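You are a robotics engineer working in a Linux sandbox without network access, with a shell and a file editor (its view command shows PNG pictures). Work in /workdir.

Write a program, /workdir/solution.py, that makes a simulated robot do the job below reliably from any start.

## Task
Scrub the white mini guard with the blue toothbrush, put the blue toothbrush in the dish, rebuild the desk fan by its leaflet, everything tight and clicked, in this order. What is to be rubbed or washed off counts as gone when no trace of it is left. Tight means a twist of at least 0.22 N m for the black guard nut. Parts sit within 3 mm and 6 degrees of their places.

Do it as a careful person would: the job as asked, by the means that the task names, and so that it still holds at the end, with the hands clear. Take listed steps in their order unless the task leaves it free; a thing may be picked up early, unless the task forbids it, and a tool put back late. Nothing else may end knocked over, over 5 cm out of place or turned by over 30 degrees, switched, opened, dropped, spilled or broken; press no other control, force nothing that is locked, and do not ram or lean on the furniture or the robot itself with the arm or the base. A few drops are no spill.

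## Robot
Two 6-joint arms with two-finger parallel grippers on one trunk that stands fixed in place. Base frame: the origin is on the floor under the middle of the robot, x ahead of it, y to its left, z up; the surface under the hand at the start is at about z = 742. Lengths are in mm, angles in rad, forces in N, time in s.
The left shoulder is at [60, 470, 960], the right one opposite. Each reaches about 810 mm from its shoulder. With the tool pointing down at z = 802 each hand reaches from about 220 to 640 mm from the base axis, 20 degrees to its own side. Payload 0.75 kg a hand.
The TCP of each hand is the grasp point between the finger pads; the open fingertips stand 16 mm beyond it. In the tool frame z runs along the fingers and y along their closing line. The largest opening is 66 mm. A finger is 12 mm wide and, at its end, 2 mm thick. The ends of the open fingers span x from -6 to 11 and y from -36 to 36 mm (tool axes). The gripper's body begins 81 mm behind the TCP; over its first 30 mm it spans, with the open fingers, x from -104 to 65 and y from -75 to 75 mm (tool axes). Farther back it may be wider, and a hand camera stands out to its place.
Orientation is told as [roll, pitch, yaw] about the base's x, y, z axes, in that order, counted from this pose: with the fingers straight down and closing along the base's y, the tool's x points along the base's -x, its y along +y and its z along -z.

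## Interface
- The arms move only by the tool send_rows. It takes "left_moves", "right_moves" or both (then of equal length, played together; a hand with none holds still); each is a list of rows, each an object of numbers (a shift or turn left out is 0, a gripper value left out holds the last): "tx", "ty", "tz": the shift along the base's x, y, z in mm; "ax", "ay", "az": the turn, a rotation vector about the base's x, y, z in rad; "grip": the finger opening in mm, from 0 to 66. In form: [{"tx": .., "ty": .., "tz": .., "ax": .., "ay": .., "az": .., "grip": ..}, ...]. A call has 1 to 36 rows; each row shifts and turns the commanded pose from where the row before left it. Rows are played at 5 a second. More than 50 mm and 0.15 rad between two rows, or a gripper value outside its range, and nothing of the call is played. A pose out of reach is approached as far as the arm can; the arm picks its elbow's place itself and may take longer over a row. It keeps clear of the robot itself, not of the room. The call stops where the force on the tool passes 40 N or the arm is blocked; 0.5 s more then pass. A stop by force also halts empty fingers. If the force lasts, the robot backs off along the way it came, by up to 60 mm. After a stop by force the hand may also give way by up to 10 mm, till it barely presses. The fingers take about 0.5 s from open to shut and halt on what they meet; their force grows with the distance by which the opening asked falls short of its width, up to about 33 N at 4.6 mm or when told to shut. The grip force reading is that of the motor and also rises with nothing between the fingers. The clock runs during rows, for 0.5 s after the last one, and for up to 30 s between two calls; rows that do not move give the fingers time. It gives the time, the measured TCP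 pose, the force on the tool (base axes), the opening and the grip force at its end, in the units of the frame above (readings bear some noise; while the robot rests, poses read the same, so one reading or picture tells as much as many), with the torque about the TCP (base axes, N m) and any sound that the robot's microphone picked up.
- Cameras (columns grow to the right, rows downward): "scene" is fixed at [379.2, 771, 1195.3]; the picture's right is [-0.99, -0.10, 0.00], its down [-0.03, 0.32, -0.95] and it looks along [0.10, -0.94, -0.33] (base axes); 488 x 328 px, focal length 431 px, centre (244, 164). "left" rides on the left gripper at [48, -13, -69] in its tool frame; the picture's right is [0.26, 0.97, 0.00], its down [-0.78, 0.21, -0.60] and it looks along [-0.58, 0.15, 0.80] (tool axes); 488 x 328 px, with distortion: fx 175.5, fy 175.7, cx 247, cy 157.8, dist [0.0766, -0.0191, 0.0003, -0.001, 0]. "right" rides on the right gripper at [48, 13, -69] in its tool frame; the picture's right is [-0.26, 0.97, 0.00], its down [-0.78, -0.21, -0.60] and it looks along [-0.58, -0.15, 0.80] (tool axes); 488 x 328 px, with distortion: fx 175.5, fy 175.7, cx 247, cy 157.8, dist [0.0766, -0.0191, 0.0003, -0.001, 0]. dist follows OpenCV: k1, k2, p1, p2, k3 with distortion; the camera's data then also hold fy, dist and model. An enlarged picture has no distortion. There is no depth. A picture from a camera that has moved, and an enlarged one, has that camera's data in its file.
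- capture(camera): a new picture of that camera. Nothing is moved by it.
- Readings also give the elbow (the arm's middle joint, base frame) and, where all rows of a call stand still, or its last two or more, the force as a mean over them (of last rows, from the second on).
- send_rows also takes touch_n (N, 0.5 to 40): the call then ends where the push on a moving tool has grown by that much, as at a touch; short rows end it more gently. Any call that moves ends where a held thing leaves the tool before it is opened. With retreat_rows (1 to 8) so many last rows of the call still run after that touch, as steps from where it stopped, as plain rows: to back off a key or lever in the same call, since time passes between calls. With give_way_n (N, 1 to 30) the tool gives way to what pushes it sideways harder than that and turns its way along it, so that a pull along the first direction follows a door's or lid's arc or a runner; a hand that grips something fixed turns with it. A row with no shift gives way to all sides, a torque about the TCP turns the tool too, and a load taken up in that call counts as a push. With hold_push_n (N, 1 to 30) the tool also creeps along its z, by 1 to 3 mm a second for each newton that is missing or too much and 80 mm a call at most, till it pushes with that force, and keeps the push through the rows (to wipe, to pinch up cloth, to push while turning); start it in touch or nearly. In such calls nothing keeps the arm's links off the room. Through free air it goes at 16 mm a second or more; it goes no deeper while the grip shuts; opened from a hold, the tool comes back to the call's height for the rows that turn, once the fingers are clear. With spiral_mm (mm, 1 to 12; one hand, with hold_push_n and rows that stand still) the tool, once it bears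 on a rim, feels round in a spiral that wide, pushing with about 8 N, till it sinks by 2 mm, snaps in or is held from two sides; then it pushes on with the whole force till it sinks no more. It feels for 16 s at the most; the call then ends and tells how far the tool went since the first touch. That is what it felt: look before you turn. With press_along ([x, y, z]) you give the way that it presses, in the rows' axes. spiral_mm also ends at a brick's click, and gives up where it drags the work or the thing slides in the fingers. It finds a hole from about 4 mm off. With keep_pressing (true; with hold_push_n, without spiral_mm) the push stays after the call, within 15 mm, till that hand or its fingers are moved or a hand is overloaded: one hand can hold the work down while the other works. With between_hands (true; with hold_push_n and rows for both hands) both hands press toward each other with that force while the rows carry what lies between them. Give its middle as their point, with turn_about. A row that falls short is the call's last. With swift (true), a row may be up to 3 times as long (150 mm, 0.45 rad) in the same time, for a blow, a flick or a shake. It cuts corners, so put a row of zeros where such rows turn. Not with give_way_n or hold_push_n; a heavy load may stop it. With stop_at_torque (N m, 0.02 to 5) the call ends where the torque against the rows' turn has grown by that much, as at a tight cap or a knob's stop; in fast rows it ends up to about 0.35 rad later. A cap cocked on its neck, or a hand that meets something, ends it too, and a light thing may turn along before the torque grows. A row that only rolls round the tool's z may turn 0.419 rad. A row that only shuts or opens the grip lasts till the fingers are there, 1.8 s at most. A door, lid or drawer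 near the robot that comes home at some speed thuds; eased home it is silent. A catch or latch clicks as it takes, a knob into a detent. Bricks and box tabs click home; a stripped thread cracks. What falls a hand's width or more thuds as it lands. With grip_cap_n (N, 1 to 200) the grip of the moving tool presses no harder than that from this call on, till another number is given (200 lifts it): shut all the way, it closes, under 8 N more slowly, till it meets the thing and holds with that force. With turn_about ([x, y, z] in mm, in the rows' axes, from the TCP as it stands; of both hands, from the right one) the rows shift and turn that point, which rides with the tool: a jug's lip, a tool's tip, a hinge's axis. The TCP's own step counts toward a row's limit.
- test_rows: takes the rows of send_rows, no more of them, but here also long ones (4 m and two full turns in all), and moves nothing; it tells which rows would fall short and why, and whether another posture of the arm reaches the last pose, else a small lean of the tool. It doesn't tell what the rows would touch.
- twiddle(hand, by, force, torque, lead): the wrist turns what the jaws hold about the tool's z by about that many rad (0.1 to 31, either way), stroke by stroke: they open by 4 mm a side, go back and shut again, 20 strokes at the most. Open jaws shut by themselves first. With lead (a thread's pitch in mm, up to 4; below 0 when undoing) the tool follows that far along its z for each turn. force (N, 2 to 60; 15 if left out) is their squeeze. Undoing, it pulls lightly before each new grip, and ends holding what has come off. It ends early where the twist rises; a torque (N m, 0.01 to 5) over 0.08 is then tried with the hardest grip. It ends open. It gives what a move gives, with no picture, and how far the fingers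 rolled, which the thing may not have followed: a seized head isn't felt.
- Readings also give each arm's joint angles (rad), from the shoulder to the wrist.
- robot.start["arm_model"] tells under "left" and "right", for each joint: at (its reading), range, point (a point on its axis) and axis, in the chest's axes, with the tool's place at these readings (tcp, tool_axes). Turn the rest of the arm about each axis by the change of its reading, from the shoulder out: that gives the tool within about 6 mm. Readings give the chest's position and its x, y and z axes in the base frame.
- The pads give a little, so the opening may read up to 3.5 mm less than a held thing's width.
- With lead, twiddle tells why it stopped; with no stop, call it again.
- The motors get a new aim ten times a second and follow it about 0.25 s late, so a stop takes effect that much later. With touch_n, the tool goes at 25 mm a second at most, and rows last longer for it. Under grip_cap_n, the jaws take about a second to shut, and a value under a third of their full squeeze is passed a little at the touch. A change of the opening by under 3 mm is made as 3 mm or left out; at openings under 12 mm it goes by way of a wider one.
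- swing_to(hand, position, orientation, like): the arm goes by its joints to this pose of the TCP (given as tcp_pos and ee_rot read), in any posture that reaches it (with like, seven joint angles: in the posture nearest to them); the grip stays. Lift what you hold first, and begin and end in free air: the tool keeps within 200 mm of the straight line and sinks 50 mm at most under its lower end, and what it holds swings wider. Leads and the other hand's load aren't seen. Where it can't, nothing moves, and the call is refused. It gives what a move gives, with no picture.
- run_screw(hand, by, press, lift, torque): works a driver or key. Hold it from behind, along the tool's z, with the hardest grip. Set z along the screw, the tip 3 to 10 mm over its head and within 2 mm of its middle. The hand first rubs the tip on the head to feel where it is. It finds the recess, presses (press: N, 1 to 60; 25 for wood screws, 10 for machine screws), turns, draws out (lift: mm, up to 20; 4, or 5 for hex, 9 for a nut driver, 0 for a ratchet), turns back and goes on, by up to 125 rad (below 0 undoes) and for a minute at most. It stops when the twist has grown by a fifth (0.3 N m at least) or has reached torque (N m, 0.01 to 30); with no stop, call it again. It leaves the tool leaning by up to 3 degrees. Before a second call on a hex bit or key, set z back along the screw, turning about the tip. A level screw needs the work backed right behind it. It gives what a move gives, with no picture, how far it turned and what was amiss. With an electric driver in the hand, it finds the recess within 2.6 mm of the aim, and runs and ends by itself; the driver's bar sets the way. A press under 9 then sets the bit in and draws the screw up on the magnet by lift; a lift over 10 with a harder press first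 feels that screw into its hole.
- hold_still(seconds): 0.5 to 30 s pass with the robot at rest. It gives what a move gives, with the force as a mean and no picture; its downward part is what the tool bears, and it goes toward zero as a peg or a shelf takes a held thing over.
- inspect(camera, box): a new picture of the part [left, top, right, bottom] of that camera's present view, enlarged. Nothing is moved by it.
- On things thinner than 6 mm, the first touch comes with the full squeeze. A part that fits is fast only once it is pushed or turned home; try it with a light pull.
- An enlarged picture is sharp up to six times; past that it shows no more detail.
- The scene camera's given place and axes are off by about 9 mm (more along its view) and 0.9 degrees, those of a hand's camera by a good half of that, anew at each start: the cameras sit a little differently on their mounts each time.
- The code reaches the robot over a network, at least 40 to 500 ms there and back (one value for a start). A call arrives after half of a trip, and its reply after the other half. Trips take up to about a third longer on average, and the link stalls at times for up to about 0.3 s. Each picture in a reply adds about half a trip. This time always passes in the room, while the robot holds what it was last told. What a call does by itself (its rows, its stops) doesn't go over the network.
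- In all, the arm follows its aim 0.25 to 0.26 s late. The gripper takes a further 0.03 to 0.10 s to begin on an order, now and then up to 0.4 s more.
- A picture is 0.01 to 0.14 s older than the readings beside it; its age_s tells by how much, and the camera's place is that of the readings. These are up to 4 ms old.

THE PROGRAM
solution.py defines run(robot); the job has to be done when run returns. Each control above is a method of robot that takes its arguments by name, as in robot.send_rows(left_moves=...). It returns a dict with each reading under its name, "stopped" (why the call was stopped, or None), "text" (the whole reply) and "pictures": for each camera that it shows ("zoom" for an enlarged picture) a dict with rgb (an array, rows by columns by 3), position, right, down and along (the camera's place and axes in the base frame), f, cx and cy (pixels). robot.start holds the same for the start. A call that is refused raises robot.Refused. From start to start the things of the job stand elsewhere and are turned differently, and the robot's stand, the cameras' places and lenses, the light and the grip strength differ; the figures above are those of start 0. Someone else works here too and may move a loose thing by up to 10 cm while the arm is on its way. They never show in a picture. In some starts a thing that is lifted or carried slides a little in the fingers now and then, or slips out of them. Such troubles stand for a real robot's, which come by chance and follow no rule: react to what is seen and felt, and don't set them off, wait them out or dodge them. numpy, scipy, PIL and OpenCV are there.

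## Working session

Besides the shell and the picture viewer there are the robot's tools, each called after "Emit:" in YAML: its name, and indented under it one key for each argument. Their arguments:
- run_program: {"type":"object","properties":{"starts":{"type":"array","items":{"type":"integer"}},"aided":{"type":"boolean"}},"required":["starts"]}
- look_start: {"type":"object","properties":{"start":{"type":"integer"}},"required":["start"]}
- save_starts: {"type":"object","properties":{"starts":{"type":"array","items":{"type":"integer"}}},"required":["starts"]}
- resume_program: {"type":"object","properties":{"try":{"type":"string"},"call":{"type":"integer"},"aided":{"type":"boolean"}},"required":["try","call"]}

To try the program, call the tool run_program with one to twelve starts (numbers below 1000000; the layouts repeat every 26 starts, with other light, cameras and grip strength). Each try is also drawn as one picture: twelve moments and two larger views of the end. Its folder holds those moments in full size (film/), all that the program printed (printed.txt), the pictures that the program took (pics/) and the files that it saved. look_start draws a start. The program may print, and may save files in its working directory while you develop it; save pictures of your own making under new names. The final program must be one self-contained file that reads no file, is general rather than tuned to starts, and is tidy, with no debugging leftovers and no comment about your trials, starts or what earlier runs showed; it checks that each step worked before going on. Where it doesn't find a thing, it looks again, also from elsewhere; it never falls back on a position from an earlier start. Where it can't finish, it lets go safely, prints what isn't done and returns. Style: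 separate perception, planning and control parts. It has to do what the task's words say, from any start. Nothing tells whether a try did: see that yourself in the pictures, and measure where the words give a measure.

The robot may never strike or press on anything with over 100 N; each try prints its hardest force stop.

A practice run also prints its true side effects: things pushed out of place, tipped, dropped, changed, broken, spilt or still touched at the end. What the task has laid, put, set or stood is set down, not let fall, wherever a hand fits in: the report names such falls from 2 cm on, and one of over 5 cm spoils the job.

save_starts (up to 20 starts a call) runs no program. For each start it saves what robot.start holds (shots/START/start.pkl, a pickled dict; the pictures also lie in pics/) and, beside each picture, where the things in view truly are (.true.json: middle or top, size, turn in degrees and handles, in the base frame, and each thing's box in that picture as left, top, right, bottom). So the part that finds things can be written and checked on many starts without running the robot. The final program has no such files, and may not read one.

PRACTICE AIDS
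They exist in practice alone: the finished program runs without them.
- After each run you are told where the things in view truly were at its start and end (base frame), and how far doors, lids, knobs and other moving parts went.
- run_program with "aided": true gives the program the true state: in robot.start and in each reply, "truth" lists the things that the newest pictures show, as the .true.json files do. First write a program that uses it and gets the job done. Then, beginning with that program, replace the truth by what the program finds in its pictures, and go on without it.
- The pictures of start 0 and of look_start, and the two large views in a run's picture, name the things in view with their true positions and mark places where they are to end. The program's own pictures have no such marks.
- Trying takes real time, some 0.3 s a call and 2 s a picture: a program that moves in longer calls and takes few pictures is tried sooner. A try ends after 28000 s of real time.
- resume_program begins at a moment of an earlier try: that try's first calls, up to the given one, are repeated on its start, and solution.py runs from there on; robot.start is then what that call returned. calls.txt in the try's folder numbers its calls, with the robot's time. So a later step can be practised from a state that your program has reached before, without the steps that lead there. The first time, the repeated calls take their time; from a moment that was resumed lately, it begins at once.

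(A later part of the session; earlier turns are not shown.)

```bash
cd /workdir; cat src/00_head.py src/10_geometry.py src/50_plan.py src/60_arm.py
```

```text
"""Scrub the white guard, put the toothbrush in the dish and rebuild the desk fan."""

import collections
import contextlib
import dataclasses
import functools
import itertools
import math

import cv2
import numpy as np
from scipy import ndimage, sparse
from scipy.sparse.csgraph import connected_components
from scipy.spatial import ConvexHull
from scipy.spatial.distance import cdist
from scipy.spatial.transform import Rotation


# ======================================================================
# Geometry and arm kinematics
# ======================================================================

UP = np.array([0.0, 0.0, 1.0])
TOOL_DOWN = np.diag([-1.0, 1.0, -1.0])
SIDES = ("left", "right")
TABLE_Z = 742.0
BOTH = (1, -1)


def rot_y(a):
    c, s = math.cos(a), math.sin(a)
    return np.array([[c, 0, s], [0, 1, 0], [-s, 0, c]])


def rot_z(a):
    c, s = math.cos(a), math.sin(a)
    return np.array([[c, -s, 0], [s, c, 0], [0, 0, 1]])


def rot(vector):
    return cv2.Rodrigues(np.array(vector, float))[0]


def rotvec(R):
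    return Rotation.from_matrix(R).as_rotvec()


def pose(R=None, p=(0, 0, 0)):
    T = np.eye(4)
    if R is not None:
        T[:3, :3] = R
    T[:3, 3] = p
    return T


def inverse(T):
    return pose(T[:3, :3].T, -T[:3, :3].T @ T[:3, 3])


def apply(T, points):
    return np.asarray(points, float) @ T[:3, :3].T + T[:3, 3]


def shifted(T, shift):
    return pose(T[:3, :3], T[:3, 3] + shift)


def nudged(T, twist):
    """T shifted by twist[:3] and turned about its own origin by twist[3:], in base axes."""
    return pose(rot(twist[3:]) @ T[:3, :3], T[:3, 3] + twist[:3])


def difference(A, B):
    """The twist that takes B to A."""
    return np.concatenate([A[:3, 3] - B[:3, 3], rotvec(A[:3, :3] @ B[:3, :3].T)])


def norm(v):
    return np.linalg.norm(v, axis=-1)


def unit(v):
    v = np.asarray(v, float)
    return v / np.maximum(np.linalg.norm(v, axis=-1, keepdims=True), 1e-9)


def wrap(angle, period=2 * math.pi):
    return (angle + period / 2) % period - period / 2


def heading(angle):
    return np.array([math.cos(angle), math.sin(angle), 0.0])


def spokes(count):
    return np.array([heading(2 * math.pi * (i + 0.5) / count) for i in range(count)])


def bearing(v):
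    return math.atan2(v[1], v[0])


def yaw_of(T):
    return bearing(T[:3, 0])


def tilt_of(T):
    return math.acos(np.clip(T[2, 2], -1, 1))


def upright(p, yaw=0.0):
    return pose(rot_z(yaw), p)


def tool_rotation(yaw, lean=0.0):
    """Fingers closing level and across `yaw`, their tips leaning that way by `lean`."""
    return rot_z(yaw) @ rot_y(-lean) @ TOOL_DOWN


def pinch(point, lean, yaw=0.0, depth=0.0):
    """The tool pose whose fingertips reach `depth` beyond the point."""
    return pose(tool_rotation(yaw, lean), point) @ pose(p=[-2.5, 0, depth - 16])


PAD = pose(p=[2.5, 0, 10])


def backed(T, distance):
    """A tool pose drawn back along its fingers."""
    return shifted(T, -distance * T[:3, 2])


def raised(T, height):
    return shifted(T, height * UP)


def between(A, B, step, turn_step):
    """Evenly spaced poses from just after A to B."""
    d = difference(B, A)
    n = max(1, math.ceil(norm(d[:3]) / step), math.ceil(norm(d[3:]) / turn_step))
    return [nudged(A, d * (i + 1) / n) for i in range(n)]


class Kinematics:
    """One arm: its nominal chain, and the joint and camera errors that calibration finds."""

    UPPER_ARM, ELBOW_SET, FOREARM, HAND = 305.85, 0.19595, 300.0, 199.8
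    LOW = np.array([-3.05, -1.81, 0.04, -3.0, 0.2, -3.0])
    HIGH = np.array([3.05, 1.22, 3.05, 3.0, 2.15, 3.0])
    CAMERA_MOUNT = {"left": ([-0.5437, -0.4182, 1.2640], [47.7, -12.7, -68.7]),
                    "right": ([-0.4483, -0.5823, 1.7591], [47.7, 12.7, -68.7])}

    def __init__(self, side):
        self.sign = 1 if side == "right" else -1
        self.shoulder = np.array([60.0, -470.0 * self.sign, 960.0])
        turn, place = self.CAMERA_MOUNT[side]
        self.nominal_mount = pose(rot(turn), place)
        self.joint_error = np.zeros(6)
        self.mount_error = np.zeros(6)

    @property
    def mount(self):
        return nudged(self.nominal_mount, self.mount_error)

    def chain(self, q):
        """The tool pose, and a point on and the direction of each joint axis."""
        s = self.sign
        waist = rot_z(s * q[0])
        elbow = self.shoulder + waist @ rot_y(q[1] + self.ELBOW_SET)[:, 2] * self.UPPER_ARM
        forearm = waist @ rot_y(q[1] + q[2])
        wrist = elbow + forearm[:, 2] * self.FOREARM
        rolled = forearm @ rot_z(s * q[3])
        tool = rolled @ rot_y(q[4]) @ rot_z(s * q[5])
        points = np.array([self.shoulder, self.shoulder, elbow, wrist, wrist, wrist])
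        axes = np.array([s * UP, waist[:, 1], waist[:, 1], s * forearm[:, 2], rolled[:, 1], s * tool[:, 2]])
        return pose(tool, wrist + tool[:, 2] * self.HAND), points, axes

    def forward(self, q):
        return self.chain(q)[0]

    def jacobian(self, q, point=None):
        tool, points, axes = self.chain(q)
        point = tool[:3, 3] if point is None else point
        return np.vstack([np.cross(axes, point - points).T, axes.T])

    def wrist(self, T):
        """The wrist's place at this tool pose, from the shoulder."""
        return T[:3, 3] - T[:3, 2] * self.HAND - self.shoulder

    def joints(self, T):
        """Joint angles for a tool pose; out of reach, those of the stretched arm."""
        s, a, b = self.sign, self.UPPER_ARM, self.FOREARM
        w = self.wrist(T)
        bend = math.acos(max(-1.0, min(1.0, (w @ w - a * a - b * b) / (2 * a * b))))
        lift = math.atan2(math.hypot(w[0], w[1]), w[2]) - math.atan2(b * math.sin(bend), a + b * math.cos(bend))
        M = (rot_z(bearing(w)) @ rot_y(lift + bend)).T @ T[:3, :3]
        return np.array([s * bearing(w), lift - self.ELBOW_SET, bend + self.ELBOW_SET,
                         s * math.atan2(M[1, 2], M[0, 2]), math.acos(max(-1.0, min(1.0, M[2, 2]))),
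                         s * math.atan2(M[2, 1], -M[2, 0])])


# ======================================================================
# Planning: postures and routes
# ======================================================================

class Trouble(Exception):
    """A step did not go as planned; it may be tried again."""


REACH = 600.0
ROUTE_MARGIN = 22.0


@functools.lru_cache(maxsize=None)
def hand_points(opening):
    """Points on the gripper's surface, in the tool frame."""
    points = [(x, s * (opening / 2 + y), z) for s in BOTH
              for z, back, front, thick in ((16, -3, 8, 2), (8, -6, 10, 6), (0, -9, 13, 10), (-20, -17, 19, 16), (-44, -27, 27, 24))
              for x, y in ((back, 0), (front, 0), (back / 2, thick), (front / 2, thick))]
    points += [(s * x, y, z) for s in BOTH for x, z in ((18, -75), (30, -95)) for y in (-75, -45, -15, 15, 45, 75)]
    points += [(x, s * 24, z) for s in BOTH for x, z in ((50, -68), (65, -79), (65, -95), (-55, -92), (-82, -92), (-106, -92), (-114, -135))]
    return np.vstack([points] + [38 * spokes(6) + z * UP for z in (-130, -175, -225)])


def strain(kin, T):
    """How awkward a tool pose is for an arm; infinite if the arm can't take it."""
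    stretch = math.hypot(*kin.wrist(T))
    if stretch > REACH:
        return math.inf
    q = kin.joints(T)
    if (q < kin.LOW).any() or (q > kin.HIGH).any():
        return math.inf
    return (max(0.0, stretch - 550) / 28) ** 2 + 0.15 * (q[3] ** 2 + q[5] ** 2) + 20 * max(0.0, 0.5 - q[4]) ** 2


def crowding(points, solids, wanted=12.0):
    """A cost that grows as the points come nearer to the solids than is wanted."""
    return float(((np.maximum(0, wanted - gaps(points, solids)) / wanted) ** 3).sum()) * 12


def posture_cost(kin, T, opening, solids, floor):
    """The cost of bringing the hand to T along its fingers and of lifting it from there."""
    if math.hypot(*(kin.wrist(T) + 25 * UP)) > REACH or (cost := strain(kin, T)) == math.inf:
        return math.inf
    points = apply(T, hand_points(opening))
    fingers = hand_points(opening)[:, 2] > -50
    if points[fingers, 2].min() < floor + 1 or points[~fingers, 2].min() < floor + 12:
        return math.inf
    tight = crowding(np.vstack([points, points - 30 * T[:3, 2]]), solids)
    return math.inf if tight > 12 and gaps(points, solids).min() < -0.5 else cost + tight


def within_reach(kin, T, slack=0.5):
    """T, drawn in level toward the shoulder if the arm is too short for it."""
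    wrist = kin.wrist(T)
    share = math.sqrt(max(0.0, (REACH + slack) ** 2 - wrist[2] ** 2)) / norm(wrist[:2])
    return shifted(T, wrist * [1, 1, 0] * min(0.0, share - 1))


def vertical(kin, T, z):
    """Poses from T up to the height z."""
    return [within_reach(kin, P) for P in [T] + between(T, raised(T, max(0.0, z - T[2, 3])), 10, 1)]


def sweep(kin, A, B):
    """Poses from A to B that keep a held thing level, turning the way that suits the wrist."""
    def split(T):
        M = T[:3, :3] @ TOOL_DOWN
        yaw = math.atan2(M[1, 0] - M[0, 1], M[0, 0] + M[1, 1])
        return np.r_[T[:3, 3], rotvec(rot_z(-yaw) @ M), yaw]

    def poses(turn):
        count = 2 + int(max(norm(b[:3] - a[:3]) / 14, norm(b[3:6] - a[3:6]) / 0.05, abs(turn) / 0.1))
        return [within_reach(kin, pose(rot_z(v[6]) @ rot(v[3:6]) @ TOOL_DOWN, v[:3]))
                for v in np.linspace(a, np.r_[b[:6], a[6] + turn], count)]

    a, b = split(A), split(B)
    short = wrap(b[6] - a[6])
    for turn in (short, short - math.copysign(2 * math.pi, short)):
        path = poses(turn)
        if np.abs(np.diff([kin.joints(T) for T in path], axis=0)).max() < 1.2:
            return path
    return None


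def way_out(kin, T, points, solids):
    """The pose beside T, or T itself, from which the hand can rise most freely."""
    def cost(shift):
        start = within_reach(kin, shifted(T, shift))
        path = between(T, start, 10, 1) + vertical(kin, start, TABLE_Z + 210)[1:]
        return sum(crowding(apply(P, points), solids, 9.0) for P in path) + 0.02 * norm(shift)

    nearest = np.min([gaps(apply(P, points), solids) for P in vertical(kin, T, TABLE_Z + 210)], axis=0)
    if (nearest > np.minimum(gaps(apply(T, points), solids) - 1, 6)).all():
        return T
    shifts = [np.zeros(3)] + [d * way + 3 * UP for d in (15, 35, 60, 90) for way in spokes(12)]
    return within_reach(kin, shifted(T, min(shifts, key=cost)))


def route(kin, start, goal, points, solids, floor):
    """Legs of poses that take these points of the tool from start to goal, no higher than need be."""
    ends = [way_out(kin, T, points, solids) for T in (start, goal)]
    solids = np.vstack([solids, block((0, 1500), (-1500, 1500), floor)])
    best, legs = -math.inf, None
    for z in np.arange(min(start[2, 3], goal[2, 3], 1090), 1100, 15):
        up, down = (vertical(kin, T, z) for T in ends)
        across = sweep(kin, up[-1], down[-1])
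        if across is None:
            continue
        room = gaps(np.vstack([apply(T, points) for T in across]), solids).min()
        if room > best + 1:
            best, legs = room, [[start, up[0]], up, across, down[::-1], [down[0], goal]]
        if room >= ROUTE_MARGIN:
            break
    if best < 3:
        raise Trouble("there is no free way for the hand")
    return [leg for leg in legs if norm(difference(leg[0], leg[-1]) * [1, 1, 1, 100, 100, 100]) > 0.5]


def vantage(kin, target, distance, points, solids, turn=0.0, lean=0.0, aim=0.13):
    """A free tool pose from which the hand's camera sees the target, about as turned and leaning as asked."""
    def view_from(yaw, slant, far):
        R = tool_rotation(bearing(target - kin.shoulder) + yaw, slant)
        return pose(R, target - R @ (kin.mount[:3, 3] + far * unit([-aim, -0.04 * kin.sign, 1])))

    def cost(choice):
        T = view_from(*choice)
        away = 12 * (choice[0] - turn) ** 2 + 25 * (choice[1] - lean) ** 2 + (choice[2] - distance) / 12
        return away + strain(kin, T) + 4 * crowding(apply(T, points), solids, 35.0)

    choice = min(itertools.product((turn, turn * 0.6, turn * 0.3), np.arange(-0.1, 1.0, 0.1),
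                                   distance + np.array([0, 30, 70, 120])), key=cost)
    return within_reach(kin, view_from(*choice))


# ======================================================================
# Planning: which hand takes what, how, and by way of where
# ======================================================================

Leg = collections.namedtuple("Leg", "cost side grasp start end")
Stroke = collections.namedtuple("Stroke", "cost ends hand handle")


def alike(part, T, count):
    """The poses in which a part lies just as it does at T; so many if it is round."""
    return [T @ pose(rot_z(turn)) for turn in np.arange(0, 2 * math.pi - 0.01, part.period or 2 * math.pi / count)]


def least(holds):
    return min((cost for cost, _ in holds.values()), default=math.inf)


class Planner:
    FERRY_COST = 7.0

    def __init__(self, bench, kins):
        self.bench, self.kins = bench, kins

    def holds(self, part, T, solids, yaws=60, sides=SIDES):
        """For each hand and grasp that can hold a part lying at T: the least cost, and the pose that has it."""
        found, poses, floor = {}, alike(part, T, yaws), self.bench.floor(T[:3, 3])
        solids = solids[gaps(apply(T, [50 * UP]), solids) < 160 + part.radius]
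        for side in sides:
            for index, grasp in enumerate(part.grasps):
                costs = [posture_cost(self.kins[side], P @ grasp.tool, part.opening, solids, floor) for P in poses]
                if min(costs) < math.inf:
                    found[side, index] = (min(costs) + grasp.cost / 2, poses[int(np.argmin(costs))])
        return found

    @staticmethod
    def best_leg(part, taking, leaving):
        legs = [Leg(taking[key][0] + leaving[key][0], key[0], part.grasps[key[1]], taking[key][1], leaving[key][1])
                for key in taking if key in leaving]
        return min(legs, key=lambda leg: leg.cost, default=Leg(math.inf, None, None, None, None))

    def spots(self, part, solids):
        """Free places on the mat for a part, well apart, each with its cost."""
        corner, points, found = self.bench.motor.pose[:2, 3] + MAT + [[35, 20], [-110, -20]], outline(part.solids), []
        for yaw in np.arange(0, part.period or 0.1, math.pi / 6):
            poses = [self.bench.standing(p, yaw) @ part.lying for p in itertools.product(*(np.arange(a, b, 16) for a, b in corner.T))]
            room = np.array([gaps(apply(T, points), solids).min() for T in poses])
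            chosen = []
            for i in np.argsort(-room):
                if room[i] > 9 and all(norm(poses[i][:2, 3] - T[:2, 3]) > 35 for T, _ in chosen):
                    chosen.append((poses[i], 25 / room[i]))
            found += chosen
        return found

    def by_way_of_mat(self, thing, seat, solids, later, sides=SIDES):
        """The best leg to a place on the mat, costed with the leg that goes on from there among `later` solids."""
< truncated lines 391-443 >
...-3, 3, 0.25)]
        side, _, T = min(options, key=lambda o: 10 * o[1] ** 2 + posture_cost(self.kins[o[0]], o[2], 0, solids, TABLE_Z))
        return side, T

    def scrubbing_leg(self):
        """A carry of the white guard to where it can be turned and both hands reach it well; None if it can stay."""
        guard, solids = self.bench.white, self.bench.solids(self.bench.white, self.bench.brush)
        swept = np.vstack([outline(WHITE_GUARD.solids[:4]), 123 * spokes(40) + 33 * UP])

        def cost(T):
            left, right = (norm((T[:3, 3] - kin.shoulder)[:2]) for kin in self.kins.values())
            excess = np.maximum(0, [left - 510, right - 660, 370 - T[0, 3], 2 * min(400 - T[0, 3], left - 445)])
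            return 2 * crowding(apply(T, swept), solids, 30.0) + excess @ excess / 25 ** 2

        spots = [self.bench.standing(p, yaw_of(guard.pose)) for p in itertools.product(range(320, 520, 10), range(0, 280, 10))]
        spot = min(spots, key=cost)
        if cost(guard.pose) < cost(spot) + 1.5:
            return None
        leg = self.best_leg(WHITE_GUARD, *(self.holds(WHITE_GUARD, T, solids) for T in (guard.pose, spot)))
        return leg if leg.cost < math.inf else None

    def strokes(self, place, sector, held):
        """The ways, best first, for the right hand to brush a sector of the white guard with only the bristles touching.

        They run toward the shoulder and away from it, since the arm gives way sideways.
        """
        kin, middle = self.kins["right"], apply(place, 54 * spokes(SECTORS)[sector] + 3.5 * UP)
        solids = np.vstack([self.bench.solids(self.bench.brush, self.bench.white), placed(WHITE_GUARD.solids[2:], place)])
        solids = solids[gaps(middle[None], solids) < 200]
        shapes = apply(held, hand_points(BRUSH.width)), outline(BRUSH.solids[:-1])
        homeward, found = bearing(kin.shoulder - middle), []
        for turn, tilt in itertools.product(np.arange(-1, 1.1, 0.25), np.arange(0.3, 0.8, 0.08)):
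            R = rot_z(homeward + turn) @ rot_y(tilt)
            ends = [pose(R, middle + 12.5 * s * heading(homeward) - R @ BRISTLE_TIP) for s in BOTH]
            cost = strain(kin, ends[1] @ held) + 15 * (tilt - 0.45) ** 2
            if cost < 8:
                hand, handle = (np.vstack([apply(T, points) for T in ends]) for points in shapes)
                cost += 2 * crowding(handle, solids, 18.0) + 2 * crowding(hand, solids, 9.0)
                found.append(Stroke(cost, ends, np.vstack([hand, hand + 50 * UP]), np.vstack([handle, handle + 50 * UP])))
        return sorted((stroke for stroke in found if stroke.cost < 8), key=lambda stroke: stroke.cost)

    def scrubbing_hold(self, held, dusty):
        """How the left hand is to grip and turn the white guard, and the strokes for which it then leaves room.

        Clockwise turns are preferred, so that one hold after another brings all sectors round.
        """
        guard, kin = self.bench.white, self.kins["left"]
        solids, floor = self.bench.solids(guard, self.bench.brush), self.bench.floor(guard.middle)
        places = {step: guard.pose @ pose(rot_z(step * math.pi / 8)) for step in range(-7, 3)}
        ways = functools.cache(lambda step, sector: self.strokes(places[step], sector, held))
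        options = []
        for half, grasp, steps in itertools.product((0, math.pi), WHITE_GUARD.grasps, (range(0, -8, -1), range(3))):
            grasp = grasp._replace(tool=pose(rot_z(half)) @ grasp.tool)
            tool, worst = guard.pose @ grasp.tool, 0.0
            for step in steps:
                before, tool = kin.joints(tool), places[step] @ grasp.tool
                worst = max(worst, posture_cost(kin, tool, WHITE_GUARD.opening, solids, floor))
                if worst > 10 or abs(kin.joints(tool)[5]) > 2.8 or np.abs(kin.joints(tool) - before).max() > 1.5:
                    break
                holder = apply(tool, hand_points(2))
                free = [next((way for way in ways(step, sector) if cdist(holder, way.handle).min() > 30
                              and cdist(holder, way.hand).min() > 44), None) for sector in dusty]
                strokes = [way for way in free if way is not None]
                cost = worst + grasp.cost + 2 * step + sum(way.cost - 16 for way in strokes)
                options.append((Leg(cost, "left", grasp, guard.pose, places[step]), strokes))
        if not options:
            raise Trouble("the left hand can't hold the white guard")
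        return min(options, key=lambda option: option[0].cost)

# ======================================================================
# Control: the arms
# ======================================================================

class Link:
    """The robot, its newest readings and the sounds that it has heard."""

    MAX_ROWS = 36

    def __init__(self, robot):
        self.robot = robot
        self.readings = robot.start
        self.sounds = []

    def call(self, name, **arguments):
        try:
            reply = getattr(self.robot, name)(**arguments)
        except self.robot.Refused as refusal:
            raise Trouble(f"the robot refused {name}: {refusal}") from refusal
        if "left_tcp_pos" in reply:
            self.readings = reply
        if reply.get("heard"):
            self.sounds.append(str(reply["heard"]))
        return reply

    def play(self, aims, rest=0, **options):
        """Sends each arm through its commanded poses; returns why that was stopped, or None."""
        rows = {arm: arm.rows(poses) for arm, poses in aims.items()}
        count = max(map(len, rows.values())) + rest
        for queue in rows.values():
            queue += [(queue[-1][0], {})] * (count - len(queue))
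        for first in range(0, count, self.MAX_ROWS):
            batch = {arm: queue[first:first + self.MAX_ROWS] for arm, queue in rows.items()}
            moves = {f"{arm.side}_moves": [row for _, row in queue] for arm, queue in batch.items()}
            stopped = self.call("send_rows", **moves, **options)["stopped"]
            for arm, queue in batch.items():
                arm.note_command(queue[-1][0], stopped)
            if stopped:
                return stopped
        return None


def eased(count):
    """Shares of a way, one for each row, that start and end gently."""
    u = (np.arange(count) + 1) / count
    return 0.4 * u + 0.6 * u * u * (3 - 2 * u)


class Arm:
    """Moves one hand in true poses, making up for its joints' sag and friction."""

    STIFFNESS = np.array([43.0, 265.0, 227.0, 78.0, 37.0, 10.4])
    STEADY_BOX = [70, 0, 418, 234]

    def __init__(self, link, side):
        self.link, self.side = link, side
        self.kin = Kinematics(side)
        self.lens = Lens(link.robot.start["pictures"][side])
        self.parking = pose(tool_rotation(0), [300, -450 * self.kin.sign, 1010])
        self.command = None
        self.adrift = True
        self.lead = np.zeros(6)
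        self.load = None
        self.grasp = None

    def reading(self, name):
        return self.link.readings[f"{self.side}_{name}"]

    @property
    def read_pose(self):
        return pose(Rotation.from_euler("xyz", self.reading("ee_rot")).as_matrix() @ TOOL_DOWN, self.reading("tcp_pos"))

    @property
    def joints(self):
        return self.kin.joints(self.read_pose) + self.kin.joint_error

    @property
    def pose(self):
        return self.kin.forward(self.joints)

    @property
    def opening(self):
        return self.reading("gripper_width")

    @property
    def points(self):
        """Points on the hand and on what it holds, in the tool frame."""
        points = hand_points(round(self.opening))
        return points if self.load is None else np.vstack([points, apply(inverse(self.grasp), outline(self.load.part.solids))])

    def sag_and_band(self, q):
        """Middle and half width of the range by which a joint's aim leads it without moving it."""
        tool, points, axes = self.kin.chain(q)
        masses = (0.8 * (points[1] + 0.7 * (points[2] - points[1])) + 0.75 * (points[2] + 0.62 * (points[3] - points[2]))
                  + 0.85 * (points[3] + 75 * tool[:3, 2]) - 2.4 * points[1])
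        torque = np.cross(masses, -9.81 * UP) @ axes[1] / 1000
        return np.array([0, -2.8 * torque, -6, 0, 0, 0]) / 1000, np.array([2, 2 * abs(torque) + 0.5, 8, 3, 4, 2]) / 1000

    def anchor(self):
        """Gives the arm an aim that is known to the program, where it stands."""
        q = self.kin.joints(self.read_pose)
        aim = self.kin.forward(q + self.sag_and_band(q)[0])
        self.link.call("swing_to", hand=self.side, position=aim[:3, 3].tolist(),
                       orientation=Rotation.from_matrix(aim[:3, :3] @ TOOL_DOWN).as_euler("xyz").tolist())
        self.command, self.adrift = aim, False

    def note_command(self, aim, stopped):
        """After a stop the arm's aim is only roughly known, until it is anchored again."""
        self.command = self.read_pose if stopped else aim
        self.adrift = self.adrift or bool(stopped)

    def aims(self, joint_path):
        """Commanded poses that take the arm through these true joint angles."""
        out, before = [], self.joints
        for q in joint_path:
            sag, band = self.sag_and_band(q)
            self.lead = np.clip(self.lead + (q - before) / 0.001, -1, 1)
            out.append(self.kin.forward(q - self.kin.joint_error + sag + 0.7 * band * self.lead))
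            before = q
        return out

    def rows(self, aims):
        out, before = [], self.command
        for aim in aims:
            for T in between(before, aim, 48.0, 0.145):
                step = as_played(difference(T, before))
                before = nudged(before, step)
                out.append((before, as_row(step)))
        return out

    def send(self, aims, rest=0):
        stopped = self.link.play({self: aims}, rest)
        if stopped:
            raise Trouble(f"the {self.side} hand was stopped: {stopped}")

    def follow(self, path, speed):
        """Goes along closely spaced poses, at `speed` mm a row."""
        joints = np.array([self.kin.joints(T) for T in path])
        if np.abs(np.diff(joints, axis=0)).max() > 1.2:
            raise Trouble(f"the {self.side} wrist would have to flip")
        steps = np.maximum(norm(np.diff([T[:3, 3] for T in path], axis=0)), 230 * np.abs(np.diff(joints, axis=0)).max(1))
        way = np.r_[0, np.cumsum(steps)]
        stations = way[-1] * eased(math.ceil(way[-1] / speed) + 1)
        self.send(self.aims(np.column_stack([np.interp(stations, way, q) for q in joints.T])))

    def line(self, T, speed=12.0):
        self.follow([self.pose] + [within_reach(self.kin, P, 3) for P in between(self.pose, T, 8, 0.05)], speed)

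    def settle(self, T, tolerance=0.5):
        """Eases the hand onto a pose nearby, against its joints' friction; the height matters least."""
        scale = np.array([1, 1, 0.5, 60, 60, 60])
        for slack in tolerance * np.linspace(1, 2.8, 12):
            error = difference(T, self.pose)
            if norm((error * scale)[:3]) < slack and norm(error[3:]) < 0.024 * slack:
                return
            q = self.joints
            sag, band = self.sag_and_band(q)
            J = self.kin.jacobian(q) * scale[:, None]
            damping = np.diag([120, 60, 60, 10, 10, 10]) * (1.0 if norm((error * scale)[:3]) < 2.5 else 0.2)
            step = np.linalg.solve(J.T @ J + damping ** 2, J.T @ (error * scale))
            lead = self.kin.joints(self.command) + self.kin.joint_error - q - sag
            way = np.sign(step) * (np.abs(step) * norm(J.T) > 0.15)
            lead = np.where(way != 0, way * np.clip(way * lead + 0.08 * band, 0.55 * band, 2 * band) + step, 0.7 * lead)
            self.lead = np.clip(lead / band, -1, 1)
            self.send([self.kin.forward(q + sag + lead - self.kin.joint_error)])

    def reach(self, T, speed=8.0, tolerance=0.5):
        self.line(T, speed)
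        self.settle(T, tolerance)

    def relax(self):
        """Takes the push off whatever the hand bears on."""
        self.lead[:] = 0
        self.send(self.aims([self.joints]))

    def yielding(self):
        """How far the joints' aims must lead for each newton with which the fingertips are to press down."""
        return self.kin.jacobian(self.joints, apply(self.pose, [0, 0, 14]))[2] / -1000 / self.STIFFNESS

    def press(self, limit, done):
        """Presses straight down where the hand touches, harder and harder until `done` or the limit in N."""
        start = self.pose
        self.line(raised(start, -4), 3)
        pushed, lowered = self.yielding(), self.kin.joints(raised(self.pose, -1)) - self.joints
        aim = self.kin.joints(self.command)
        for force in np.arange(3, 1.4 * limit, 3):
            felt = self.reading("ft_force")
            if done() or felt[2] > limit or norm(felt) > 35 or norm(difference(self.pose, start)[:3]) > 5:
                break
            self.send([self.kin.forward(aim + force * (0.72 * pushed + 0.35 * lowered))])
        self.relax()

    def roll(self, angle, step, **options):
        """Turns the hand about its fingers' axis; returns why that was stopped, or None."""
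        count = math.ceil(abs(angle) / step) or 1
        twist = as_played(np.r_[0, 0, 0, angle / count * self.command[:3, 2]])
        stopped = self.link.call("send_rows", **{f"{self.side}_moves": [as_row(twist)] * count}, **options)["stopped"]
        self.note_command(nudged(self.command, count * twist), stopped)
        return stopped

    def set_fingers(self, opening, force=200):
        rows = [{"grip": float(opening)}] + [{}] * (1 if opening else 2)
        reply = self.link.call("send_rows", **{f"{self.side}_moves": rows}, grip_cap_n=force)
        self.note_command(self.command, reply["stopped"])

    def pause(self):
        self.link.call("hold_still", seconds=0.5)

    def picture(self):
        return View(self.link.call("capture", camera=self.side)["pictures"][self.side], self.kin, self.opening)

    def enlarged(self, box):
        return View(self.link.call("inspect", camera=self.side, box=box)["pictures"]["zoom"], self.kin, self.opening)

    def close_up(self, point, radius):
        """An enlarged picture of what lies within the radius of a point."""
        ahead = apply(inverse(self.pose @ self.kin.mount), point)
        across = unit(np.cross([0, 1, 0], ahead))
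        down = unit(np.cross(ahead, across))
        pixels = self.lens.project(ahead + radius * np.array([across, -across, down, -down]))
        low = np.clip(pixels.min(0), 0, self.lens.size - 60)
        high = np.clip(pixels.max(0), low + 55, self.lens.size)
        return self.enlarged([int(v) for v in (*low, *high)])


def as_played(twist):
    """A row's twist, rounded as the robot rounds it."""
    return np.r_[twist[:3].round(1), twist[3:].round(4)]


def as_row(twist):
    return dict(zip(("tx", "ty", "tz", "ax", "ay", "az"), twist.tolist()))
```

```bash
cd /workdir; sed -n 185,245p src/50_plan.py
```

```text
            found += chosen
        return found

    def by_way_of_mat(self, thing, seat, solids, later, sides=SIDES):
        """The best leg to a place on the mat, costed with the leg that goes on from there among `later` solids."""
        part = thing.part
        taking, seating = self.holds(part, thing.pose, solids), self.holds(part, seat, later, sides=sides)
        best = self.best_leg(part, {}, {})
        for spot, cost in self.spots(part, later):
            onward = self.holds(part, spot, later, 16)
            cost += self.FERRY_COST + min(self.best_leg(part, onward, seating).cost,
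                                          math.inf if later is solids else least(onward) + 2 * self.FERRY_COST)
            if cost < best.cost:
                leg = self.best_leg(part, taking, onward if later is solids else self.holds(part, spot, solids, 16))
                best = min(best, leg._replace(cost=leg.cost + cost), key=lambda leg: leg.cost)
        return best

    def next_leg(self, thing, seat, sides):
        """The next carry that brings a thing toward its seat, and whether it ends there."""
        part, solids = thing.part, self.bench.solids(thing)
        direct = self.best_leg(part, self.holds(part, thing.pose, solids), self.holds(part, seat, solids, sides=sides))
        if direct.cost > self.FERRY_COST + 3:
            ferry = self.by_way_of_mat(thing, seat, solids, solids, sides)
            if ferry.cost < direct.cost:
                return ferry, False
        if direct.cost == math.inf:
            raise Trouble(f"no hand can bring the {part.name} to its place")
        return direct, True

    def clearing_leg(self, thing, seat, cover):
        """A carry that takes a thing out from where `cover` will overhang it; None if it can stay."""
        solids = self.bench.solids(thing)
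        later = np.vstack([solids, cover])
        now, then = (least(self.holds(thing.part, thing.pose, s)) for s in (solids, later))
        above = apply(thing.pose, np.outer(np.arange(0, 200, 10), UP))
        if then < now + 3 and gaps(above, cover).min() > thing.part.radius + 20:
            return None
        leg = self.by_way_of_mat(thing, seat, solids, later)
        return leg if leg.cost < math.inf else None

    def resting_place(self, thing, side, held):
        """Where a hand can best set down a thing as it holds it now."""
        part, solids = thing.part, self.bench.solids(thing)

        def cost(T):
            return posture_cost(self.kins[side], T @ held, part.opening, solids, self.bench.floor(T[:3, 3]))

        if part is not BRUSH and tilt_of(thing.came_from) < 0.05 and cost(thing.came_from) < 8:
            return thing.came_from
        options = [(extra + cost(T), T) for spot, extra in self.spots(part, solids) for T in alike(part, spot, 12)]
        lowest, place = min(options, key=lambda option: option[0], default=(math.inf, None))
        return place if lowest < math.inf else thing.came_from

    def fingertip_press(self, thing):
        """The hand and tool pose with which shut fingers best touch the top of a part."""
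        top, solids = apply(thing.pose, thing.part.height * UP), self.bench.solids(thing)
        options = [(side, lean, pose(tool_rotation(yaw, lean), top) @ pose(p=[-min(7.0, 2.5 + 25 * lean), 0, -16]))
                   for side in SIDES for lean in np.arange(0, 0.8, 0.1) for yaw in np.arange(-3, 3, 0.25)]
        side, _, T = min(options, key=lambda o: 10 * o[1] ** 2 + posture_cost(self.kins[o[0]], o[2], 0, solids, TABLE_Z))
        return side, T
```

```bash
cd /workdir; cat src/70_hands.py
```

```text
# ======================================================================
# Control: looking at things and handling them
# ======================================================================

class Lost(Trouble):
    """A thing is not where it was last seen."""

    def __init__(self, thing):
        super().__init__(f"the {thing.part.name} is not where it was")
        thing.lost = True


class Askew(Trouble):
    """A held thing can't be made out where the fingers should have it."""


# The left camera's place, the point that it looks at and the hand's yaw; the right arm mirrors them.
SURVEY = [((300, 200, 1090), (430, 0), 1.1), ((450, 330, 1060), (480, 100), 0.8), ((240, 300, 1050), (560, 150), 0.5),
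          ((330, 230, 1150), (620, -40), 0.2), ((470, 220, 1080), (620, 200), 0.0), ((250, 220, 1040), (400, -60), -0.2),
          ((330, 400, 1080), (500, 80), -0.5), ((260, 330, 1140), (560, -20), -0.8), ((500, 330, 1060), (560, 0), -1.1),
          ((380, 260, 1050), (400, 200), -1.4), ((300, 420, 1100), (560, 200), -1.6), ((520, 300, 1120), (420, -20), -1.9),
          ((400, 330, 1060), (330, 40), -2.3), ((460, 280, 1100), (520, 120), -2.7)]
BRUSH_PARKING = pose(tool_rotation(0.5), [300, -270, 990])
GOOD_FIT = 0.4


def survey_pose(kin, eye, target, yaw):
    mirror = np.array([1, -kin.sign, 1])
    R = tool_rotation(-yaw * kin.sign)
    looks, wanted = R @ unit([-0.3, -0.1 * kin.sign, 0.96]), unit(mirror * (np.r_[target, 750] - eye))
    R = rot(unit(np.cross(looks, wanted)) * math.acos(looks @ wanted)) @ R
    return pose(R, mirror * eye - R @ kin.nominal_mount[:3, 3])


class Hands:
    """What both arms can do with the things on the bench."""

    def __init__(self, robot):
        self.link = Link(robot)
        self.arms = {side: Arm(self.link, side) for side in SIDES}
        self.bench = Bench()
        self.planner = Planner(self.bench, {side: arm.kin for side, arm in self.arms.items()})
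        self.survey_shifts = itertools.cycle((0, 40, 80))

    def other(self, arm):
        return next(a for a in self.arms.values() if a is not arm)

    def obstacles(self, arm):
        """The solids that an arm has to keep clear of, the other hand among them."""
        other = self.other(arm)
        hand = [solid(z - 20, z + 20, x, y, r=20) for x, y, z in apply(other.pose, hand_points(round(other.opening))[::2])]
        return np.vstack([self.bench.solids(arm.load, other.load), hand])

    def travel(self, arm, goal):
        for leg in route(arm.kin, arm.pose, goal, arm.points, self.obstacles(arm), self.bench.floor(goal[:3, 3])):
            arm.follow(leg, 24 if arm.load else 34)
            if arm.adrift:
                with contextlib.suppress(Trouble):
                    arm.anchor()

    def park(self, arm):
        goal = BRUSH_PARKING if arm.load is self.bench.brush and arm.side == "right" else arm.parking
        if norm(difference(arm.pose, goal)[:3]) > 40:
            self.travel(arm, goal)

    def use(self, side):
        """An arm, once the other one is out of its way."""
        self.park(self.other(self.arms[side]))
        return self.arms[side]

    def holder(self, thing):
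        return next((arm for arm in self.arms.values() if arm.load is thing), None)

    # ---- looking

    def survey(self):
        """Wide and narrow views of the whole bench from every empty hand, from other places than last time."""
        arms, wide, narrow = [arm for arm in self.arms.values() if arm.load is None], [], []
        shift = next(self.survey_shifts)
        for arm in arms:
            if arm.opening < 60:
                arm.set_fingers(66)
        for eye, target, yaw in SURVEY:
            ways = {arm: arm.kin.joints(survey_pose(arm.kin, np.add(eye, [0, shift, 0]), target, yaw)) - arm.joints for arm in arms}
            shares = eased(3 + int(max(np.abs(way * [13, 13, 11, 7, 9, 8]).max() for way in ways.values())))
            self.link.play({arm: arm.aims(arm.joints + np.outer(shares, way)) for arm, way in ways.items()}, rest=2)
            wide += [arm.picture() for arm in arms]
            narrow += [arm.enlarged(Arm.STEADY_BOX) for arm in arms]
        for arm in arms:
            self.park(arm)
        return wide, narrow

    def get_bearings(self):
        """Calibrates the arms and finds the things."""
        for arm in self.arms.values():
            arm.anchor()
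        wide, narrow = self.survey()
        if calibrate(narrow, [arm.kin for arm in self.arms.values()]) > 1.5:
            raise Trouble("the pictures of the hands' cameras do not agree")
        for view in wide:
            view.place()
        if missing := self.bench.take_stock(wide, narrow):
            raise Trouble("not found: " + ", ".join(thing.part.name for thing in missing))
        self.bench.furnish()

    def face(self, arm, target, distance, turn=0.0, lean=0.0, aim=0.13):
        self.travel(arm, vantage(arm.kin, target, distance, arm.points, self.obstacles(arm), turn, lean, aim))
        arm.pause()

    @staticmethod
    def glance(arm, thing):
        return arm.close_up(thing.middle, thing.part.radius + 16)

    @staticmethod
    def match(thing, views, freedom, reach=10.0):
        """Corrects a thing's pose by these views of it; returns how far it was off."""
        fit = fit_edges(thing.part.edges, thing.pose, views, freedom, reach)
        if thing.part.rating(fit) < GOOD_FIT:
            raise Lost(thing)
        off, thing.pose = norm(difference(fit.pose, thing.pose)[:3]), fit.pose
        return off

    def measure(self, arm, thing, freedom):
        """Corrects a thing's pose by close views from two sides."""
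        views = []
        for turn in (-0.8, 0.8):
            self.face(arm, thing.middle, 150 + 0.8 * thing.part.radius, turn, 0.35, 0.2)
            views.append(self.glance(arm, thing))
        self.match(thing, views, freedom)

    def search(self, thing):
        """Looks for a lost thing round where it was last seen, then all over the bench."""
        centre = self.bench.standing(thing.middle)[:3, 3]
        arm = self.use(min(self.arms.values(), key=lambda a: norm(centre - a.kin.shoulder)).side)
        if arm.load is None:
            arm.set_fingers(66)
        wide, narrow = [], []
        for turn, lean in ((-1.4, 0.1), (-0.6, 0.2), (0.0, -0.1), (0.6, 0.2), (1.4, 0.1)):
            self.face(arm, centre, 360, turn, lean, 0.33)
            wide.append(arm.picture())
            narrow.append(arm.enlarged(Arm.STEADY_BOX))
        mosaic = Mosaic(wide, centre[:2] - 260, centre[:2] + 260, centre[2], self.bench.behind_motor)
        if not self.bench.find(thing, mosaic, narrow, lambda points: norm((points - centre)[..., :2]) < 140):
            for arm in self.arms.values():
                self.park(arm)
            wide, narrow = self.survey()
            mosaic = Mosaic(wide, *Bench.AREA, centre[2], self.bench.behind_motor)
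            if not self.bench.find(thing, mosaic, narrow, self.bench.on_mat):
                raise Trouble(f"the {thing.part.name} can't be found")
        thing.lost = False

    def check_grasp(self, arm):
        """Sees how the held thing sits in the fingers by now.

        A hand hides the brush from its own camera, so it shows it to the other one.
        """
        thing, watcher = arm.load, arm
        if thing is self.bench.brush:
            self.park(arm)
            watcher = self.other(arm)
            self.face(watcher, (arm.pose @ inverse(arm.grasp))[:3, 3] + 15 * UP, 380, 0.0, 0.9)
        thing.pose = arm.pose @ inverse(arm.grasp)
        views = [self.glance(watcher, thing)]
        self.match_held(arm, views if watcher is arm else views + [arm.close_up(apply(thing.pose, BRUSH_HEAD), 30)])

    @staticmethod
    def match_held(arm, views):
        thing, best = arm.load, Fit(None)
        pad = arm.pose @ PAD
        for pivot in (0, 0.12, -0.12, 0.24, -0.24, 0.38, -0.38, 0.55, -0.55):
            guess = pad @ pose(rot_y(pivot)) @ inverse(pad) @ thing.pose
            fit = fit_edges(thing.part.edges, guess, views, play_in_fingers(arm.pose, guess[:3, 3]), 12)
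            if fit.share > 1.15 * best.share:
                best = fit
            if best.share > 0.65:
                break
        if best.share < GOOD_FIT:
            raise Askew(f"the {thing.part.name} does not sit in the fingers as it should")
        thing.pose, arm.grasp = best.pose, inverse(best.pose) @ arm.pose

    # ---- handling

    def take(self, arm, thing, grasp, freedom):
        """Closes in on a thing from just before it, and grips it."""
        arm.reach(backed(thing.pose @ grasp.tool, 16), 12, 1.5)
        self.match(thing, [self.glance(arm, thing)], freedom, 6)
        arm.reach(thing.pose @ grasp.tool, 6, 0.7)
        arm.set_fingers(0)
        missed = apply(inverse(thing.pose @ grasp.tool), arm.pose[:3, 3])
        if arm.opening < 0.5 or abs(arm.opening - thing.part.width) > 3.5:
            arm.set_fingers(thing.part.opening)
            arm.line(backed(arm.pose, 40))
            raise Lost(thing)
        arm.load, arm.grasp = thing, grasp.tool @ pose(p=missed * [1, 0, 1])

    @staticmethod
    def release(arm, place=None):
        """Lets go of a thing that rests at a known place, or else just where the hand has it."""
        thing = arm.load
        thing.pose = arm.pose @ inverse(arm.grasp) if place is None else place
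        arm.relax()
        arm.set_fingers(thing.part.opening)
        arm.load = None
        arm.line(backed(arm.pose, 40))

    def pick(self, thing, leg):
        arm, thing.pose = self.use(leg.side), leg.start
        turn = 0.04 if thing.part.period else 0.001
        arm.set_fingers(thing.part.opening)
        self.travel(arm, backed(thing.pose @ leg.grasp.tool, 55))
        arm.pause()
        self.match(thing, [self.glance(arm, thing)], leeway(5, 0.5, 0.005, turn), 13)
        self.take(arm, thing, leg.grasp, leeway(2, 0.3, 0.003, turn / 4))
        thing.came_from = thing.pose
        arm.line(raised(arm.pose, 3), 3)
        return arm

    def set_down(self, arm, place):
        """Sets the held thing down; if its hold can't be made out, it has to be looked for afterward."""
        thing = arm.load
        if thing is not self.bench.brush:
            self.travel(arm, raised(place @ arm.grasp, 22))
            arm.pause()
        try:
            self.check_grasp(arm)
        except Askew:
            thing.lost = True
        self.travel(self.use(arm.side), raised(place @ arm.grasp, 22))
        arm.reach(raised(place @ arm.grasp, 6), 8, 1.5)
        arm.line(raised(place @ arm.grasp, -1.5), 3)
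        self.release(arm, place)

    def put_back(self, thing):
        """Sets a thing down, if a hand holds it."""
        if arm := self.holder(thing):
            self.set_down(self.use(arm.side), self.planner.resting_place(thing, arm.side, arm.grasp))

    def turn_in_place(self, arm, turn):
        """Turns a thing that has just been picked up, low over the mat, and goes on holding it down there."""
        thing = arm.load
        start, end = thing.pose, thing.pose @ turn
        arm.follow([arm.pose] + [raised(T, 9) @ arm.grasp for T in [start] + between(start, end, 10, 0.06)], 18)
        self.check_grasp(arm)
        arm.reach(raised(end @ arm.grasp, 4), 6, 2)
        arm.line(raised(end @ arm.grasp, -2), 3)
        thing.pose = thing.came_from = end

    def fit_on(self, arm, seat, gates):
        """Threads the held part onto its seat, lining it up at each of the heights where something enters it."""
        top = gates[0] + 3
        self.travel(arm, raised(seat @ arm.grasp, top + 10))
        for offset in [np.zeros(3), np.zeros(3), *(1.6 * spokes(5))]:
            arm.settle(raised(seat @ arm.grasp, top + 10), 2)
            self.check_grasp(arm)
            if self.descend(arm, shifted(seat, offset) @ arm.grasp, gates):
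                self.check_grasp(arm)
                if arm.load.pose[2, 3] - seat[2, 3] < 4:
                    return
            arm.line(raised(seat @ arm.grasp, top + 10), 6)
        raise Trouble(f"the {arm.load.part.name} does not go onto its seat")

    @staticmethod
    def descend(arm, goal, gates):
        """Lowers the hand to the goal past each gate; tells whether nothing held it up."""
        for gate in gates:
            arm.reach(raised(goal, gate + 3), 6)
            arm.line(raised(goal, gate - 9), 3)
            if arm.pose[2, 3] - goal[2, 3] > gate - 4:
                return False
        arm.line(raised(goal, -2.5), 4)
        return True

    def recover(self):
        """After trouble: notes what has left the fingers, and lifts the hands clear."""
        for arm in self.arms.values():
            if arm.load is not None:
                arm.pause()
                arm.load.pose, arm.load.lost = arm.pose @ inverse(arm.grasp), False
                if arm.opening < 0.4 * arm.load.part.width:
                    arm.load.lost, arm.load = True, None
            if arm.pose[2, 3] < 940:
                arm.line(raised(arm.pose, 15) if arm.load else backed(arm.pose, 40), 8)
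```

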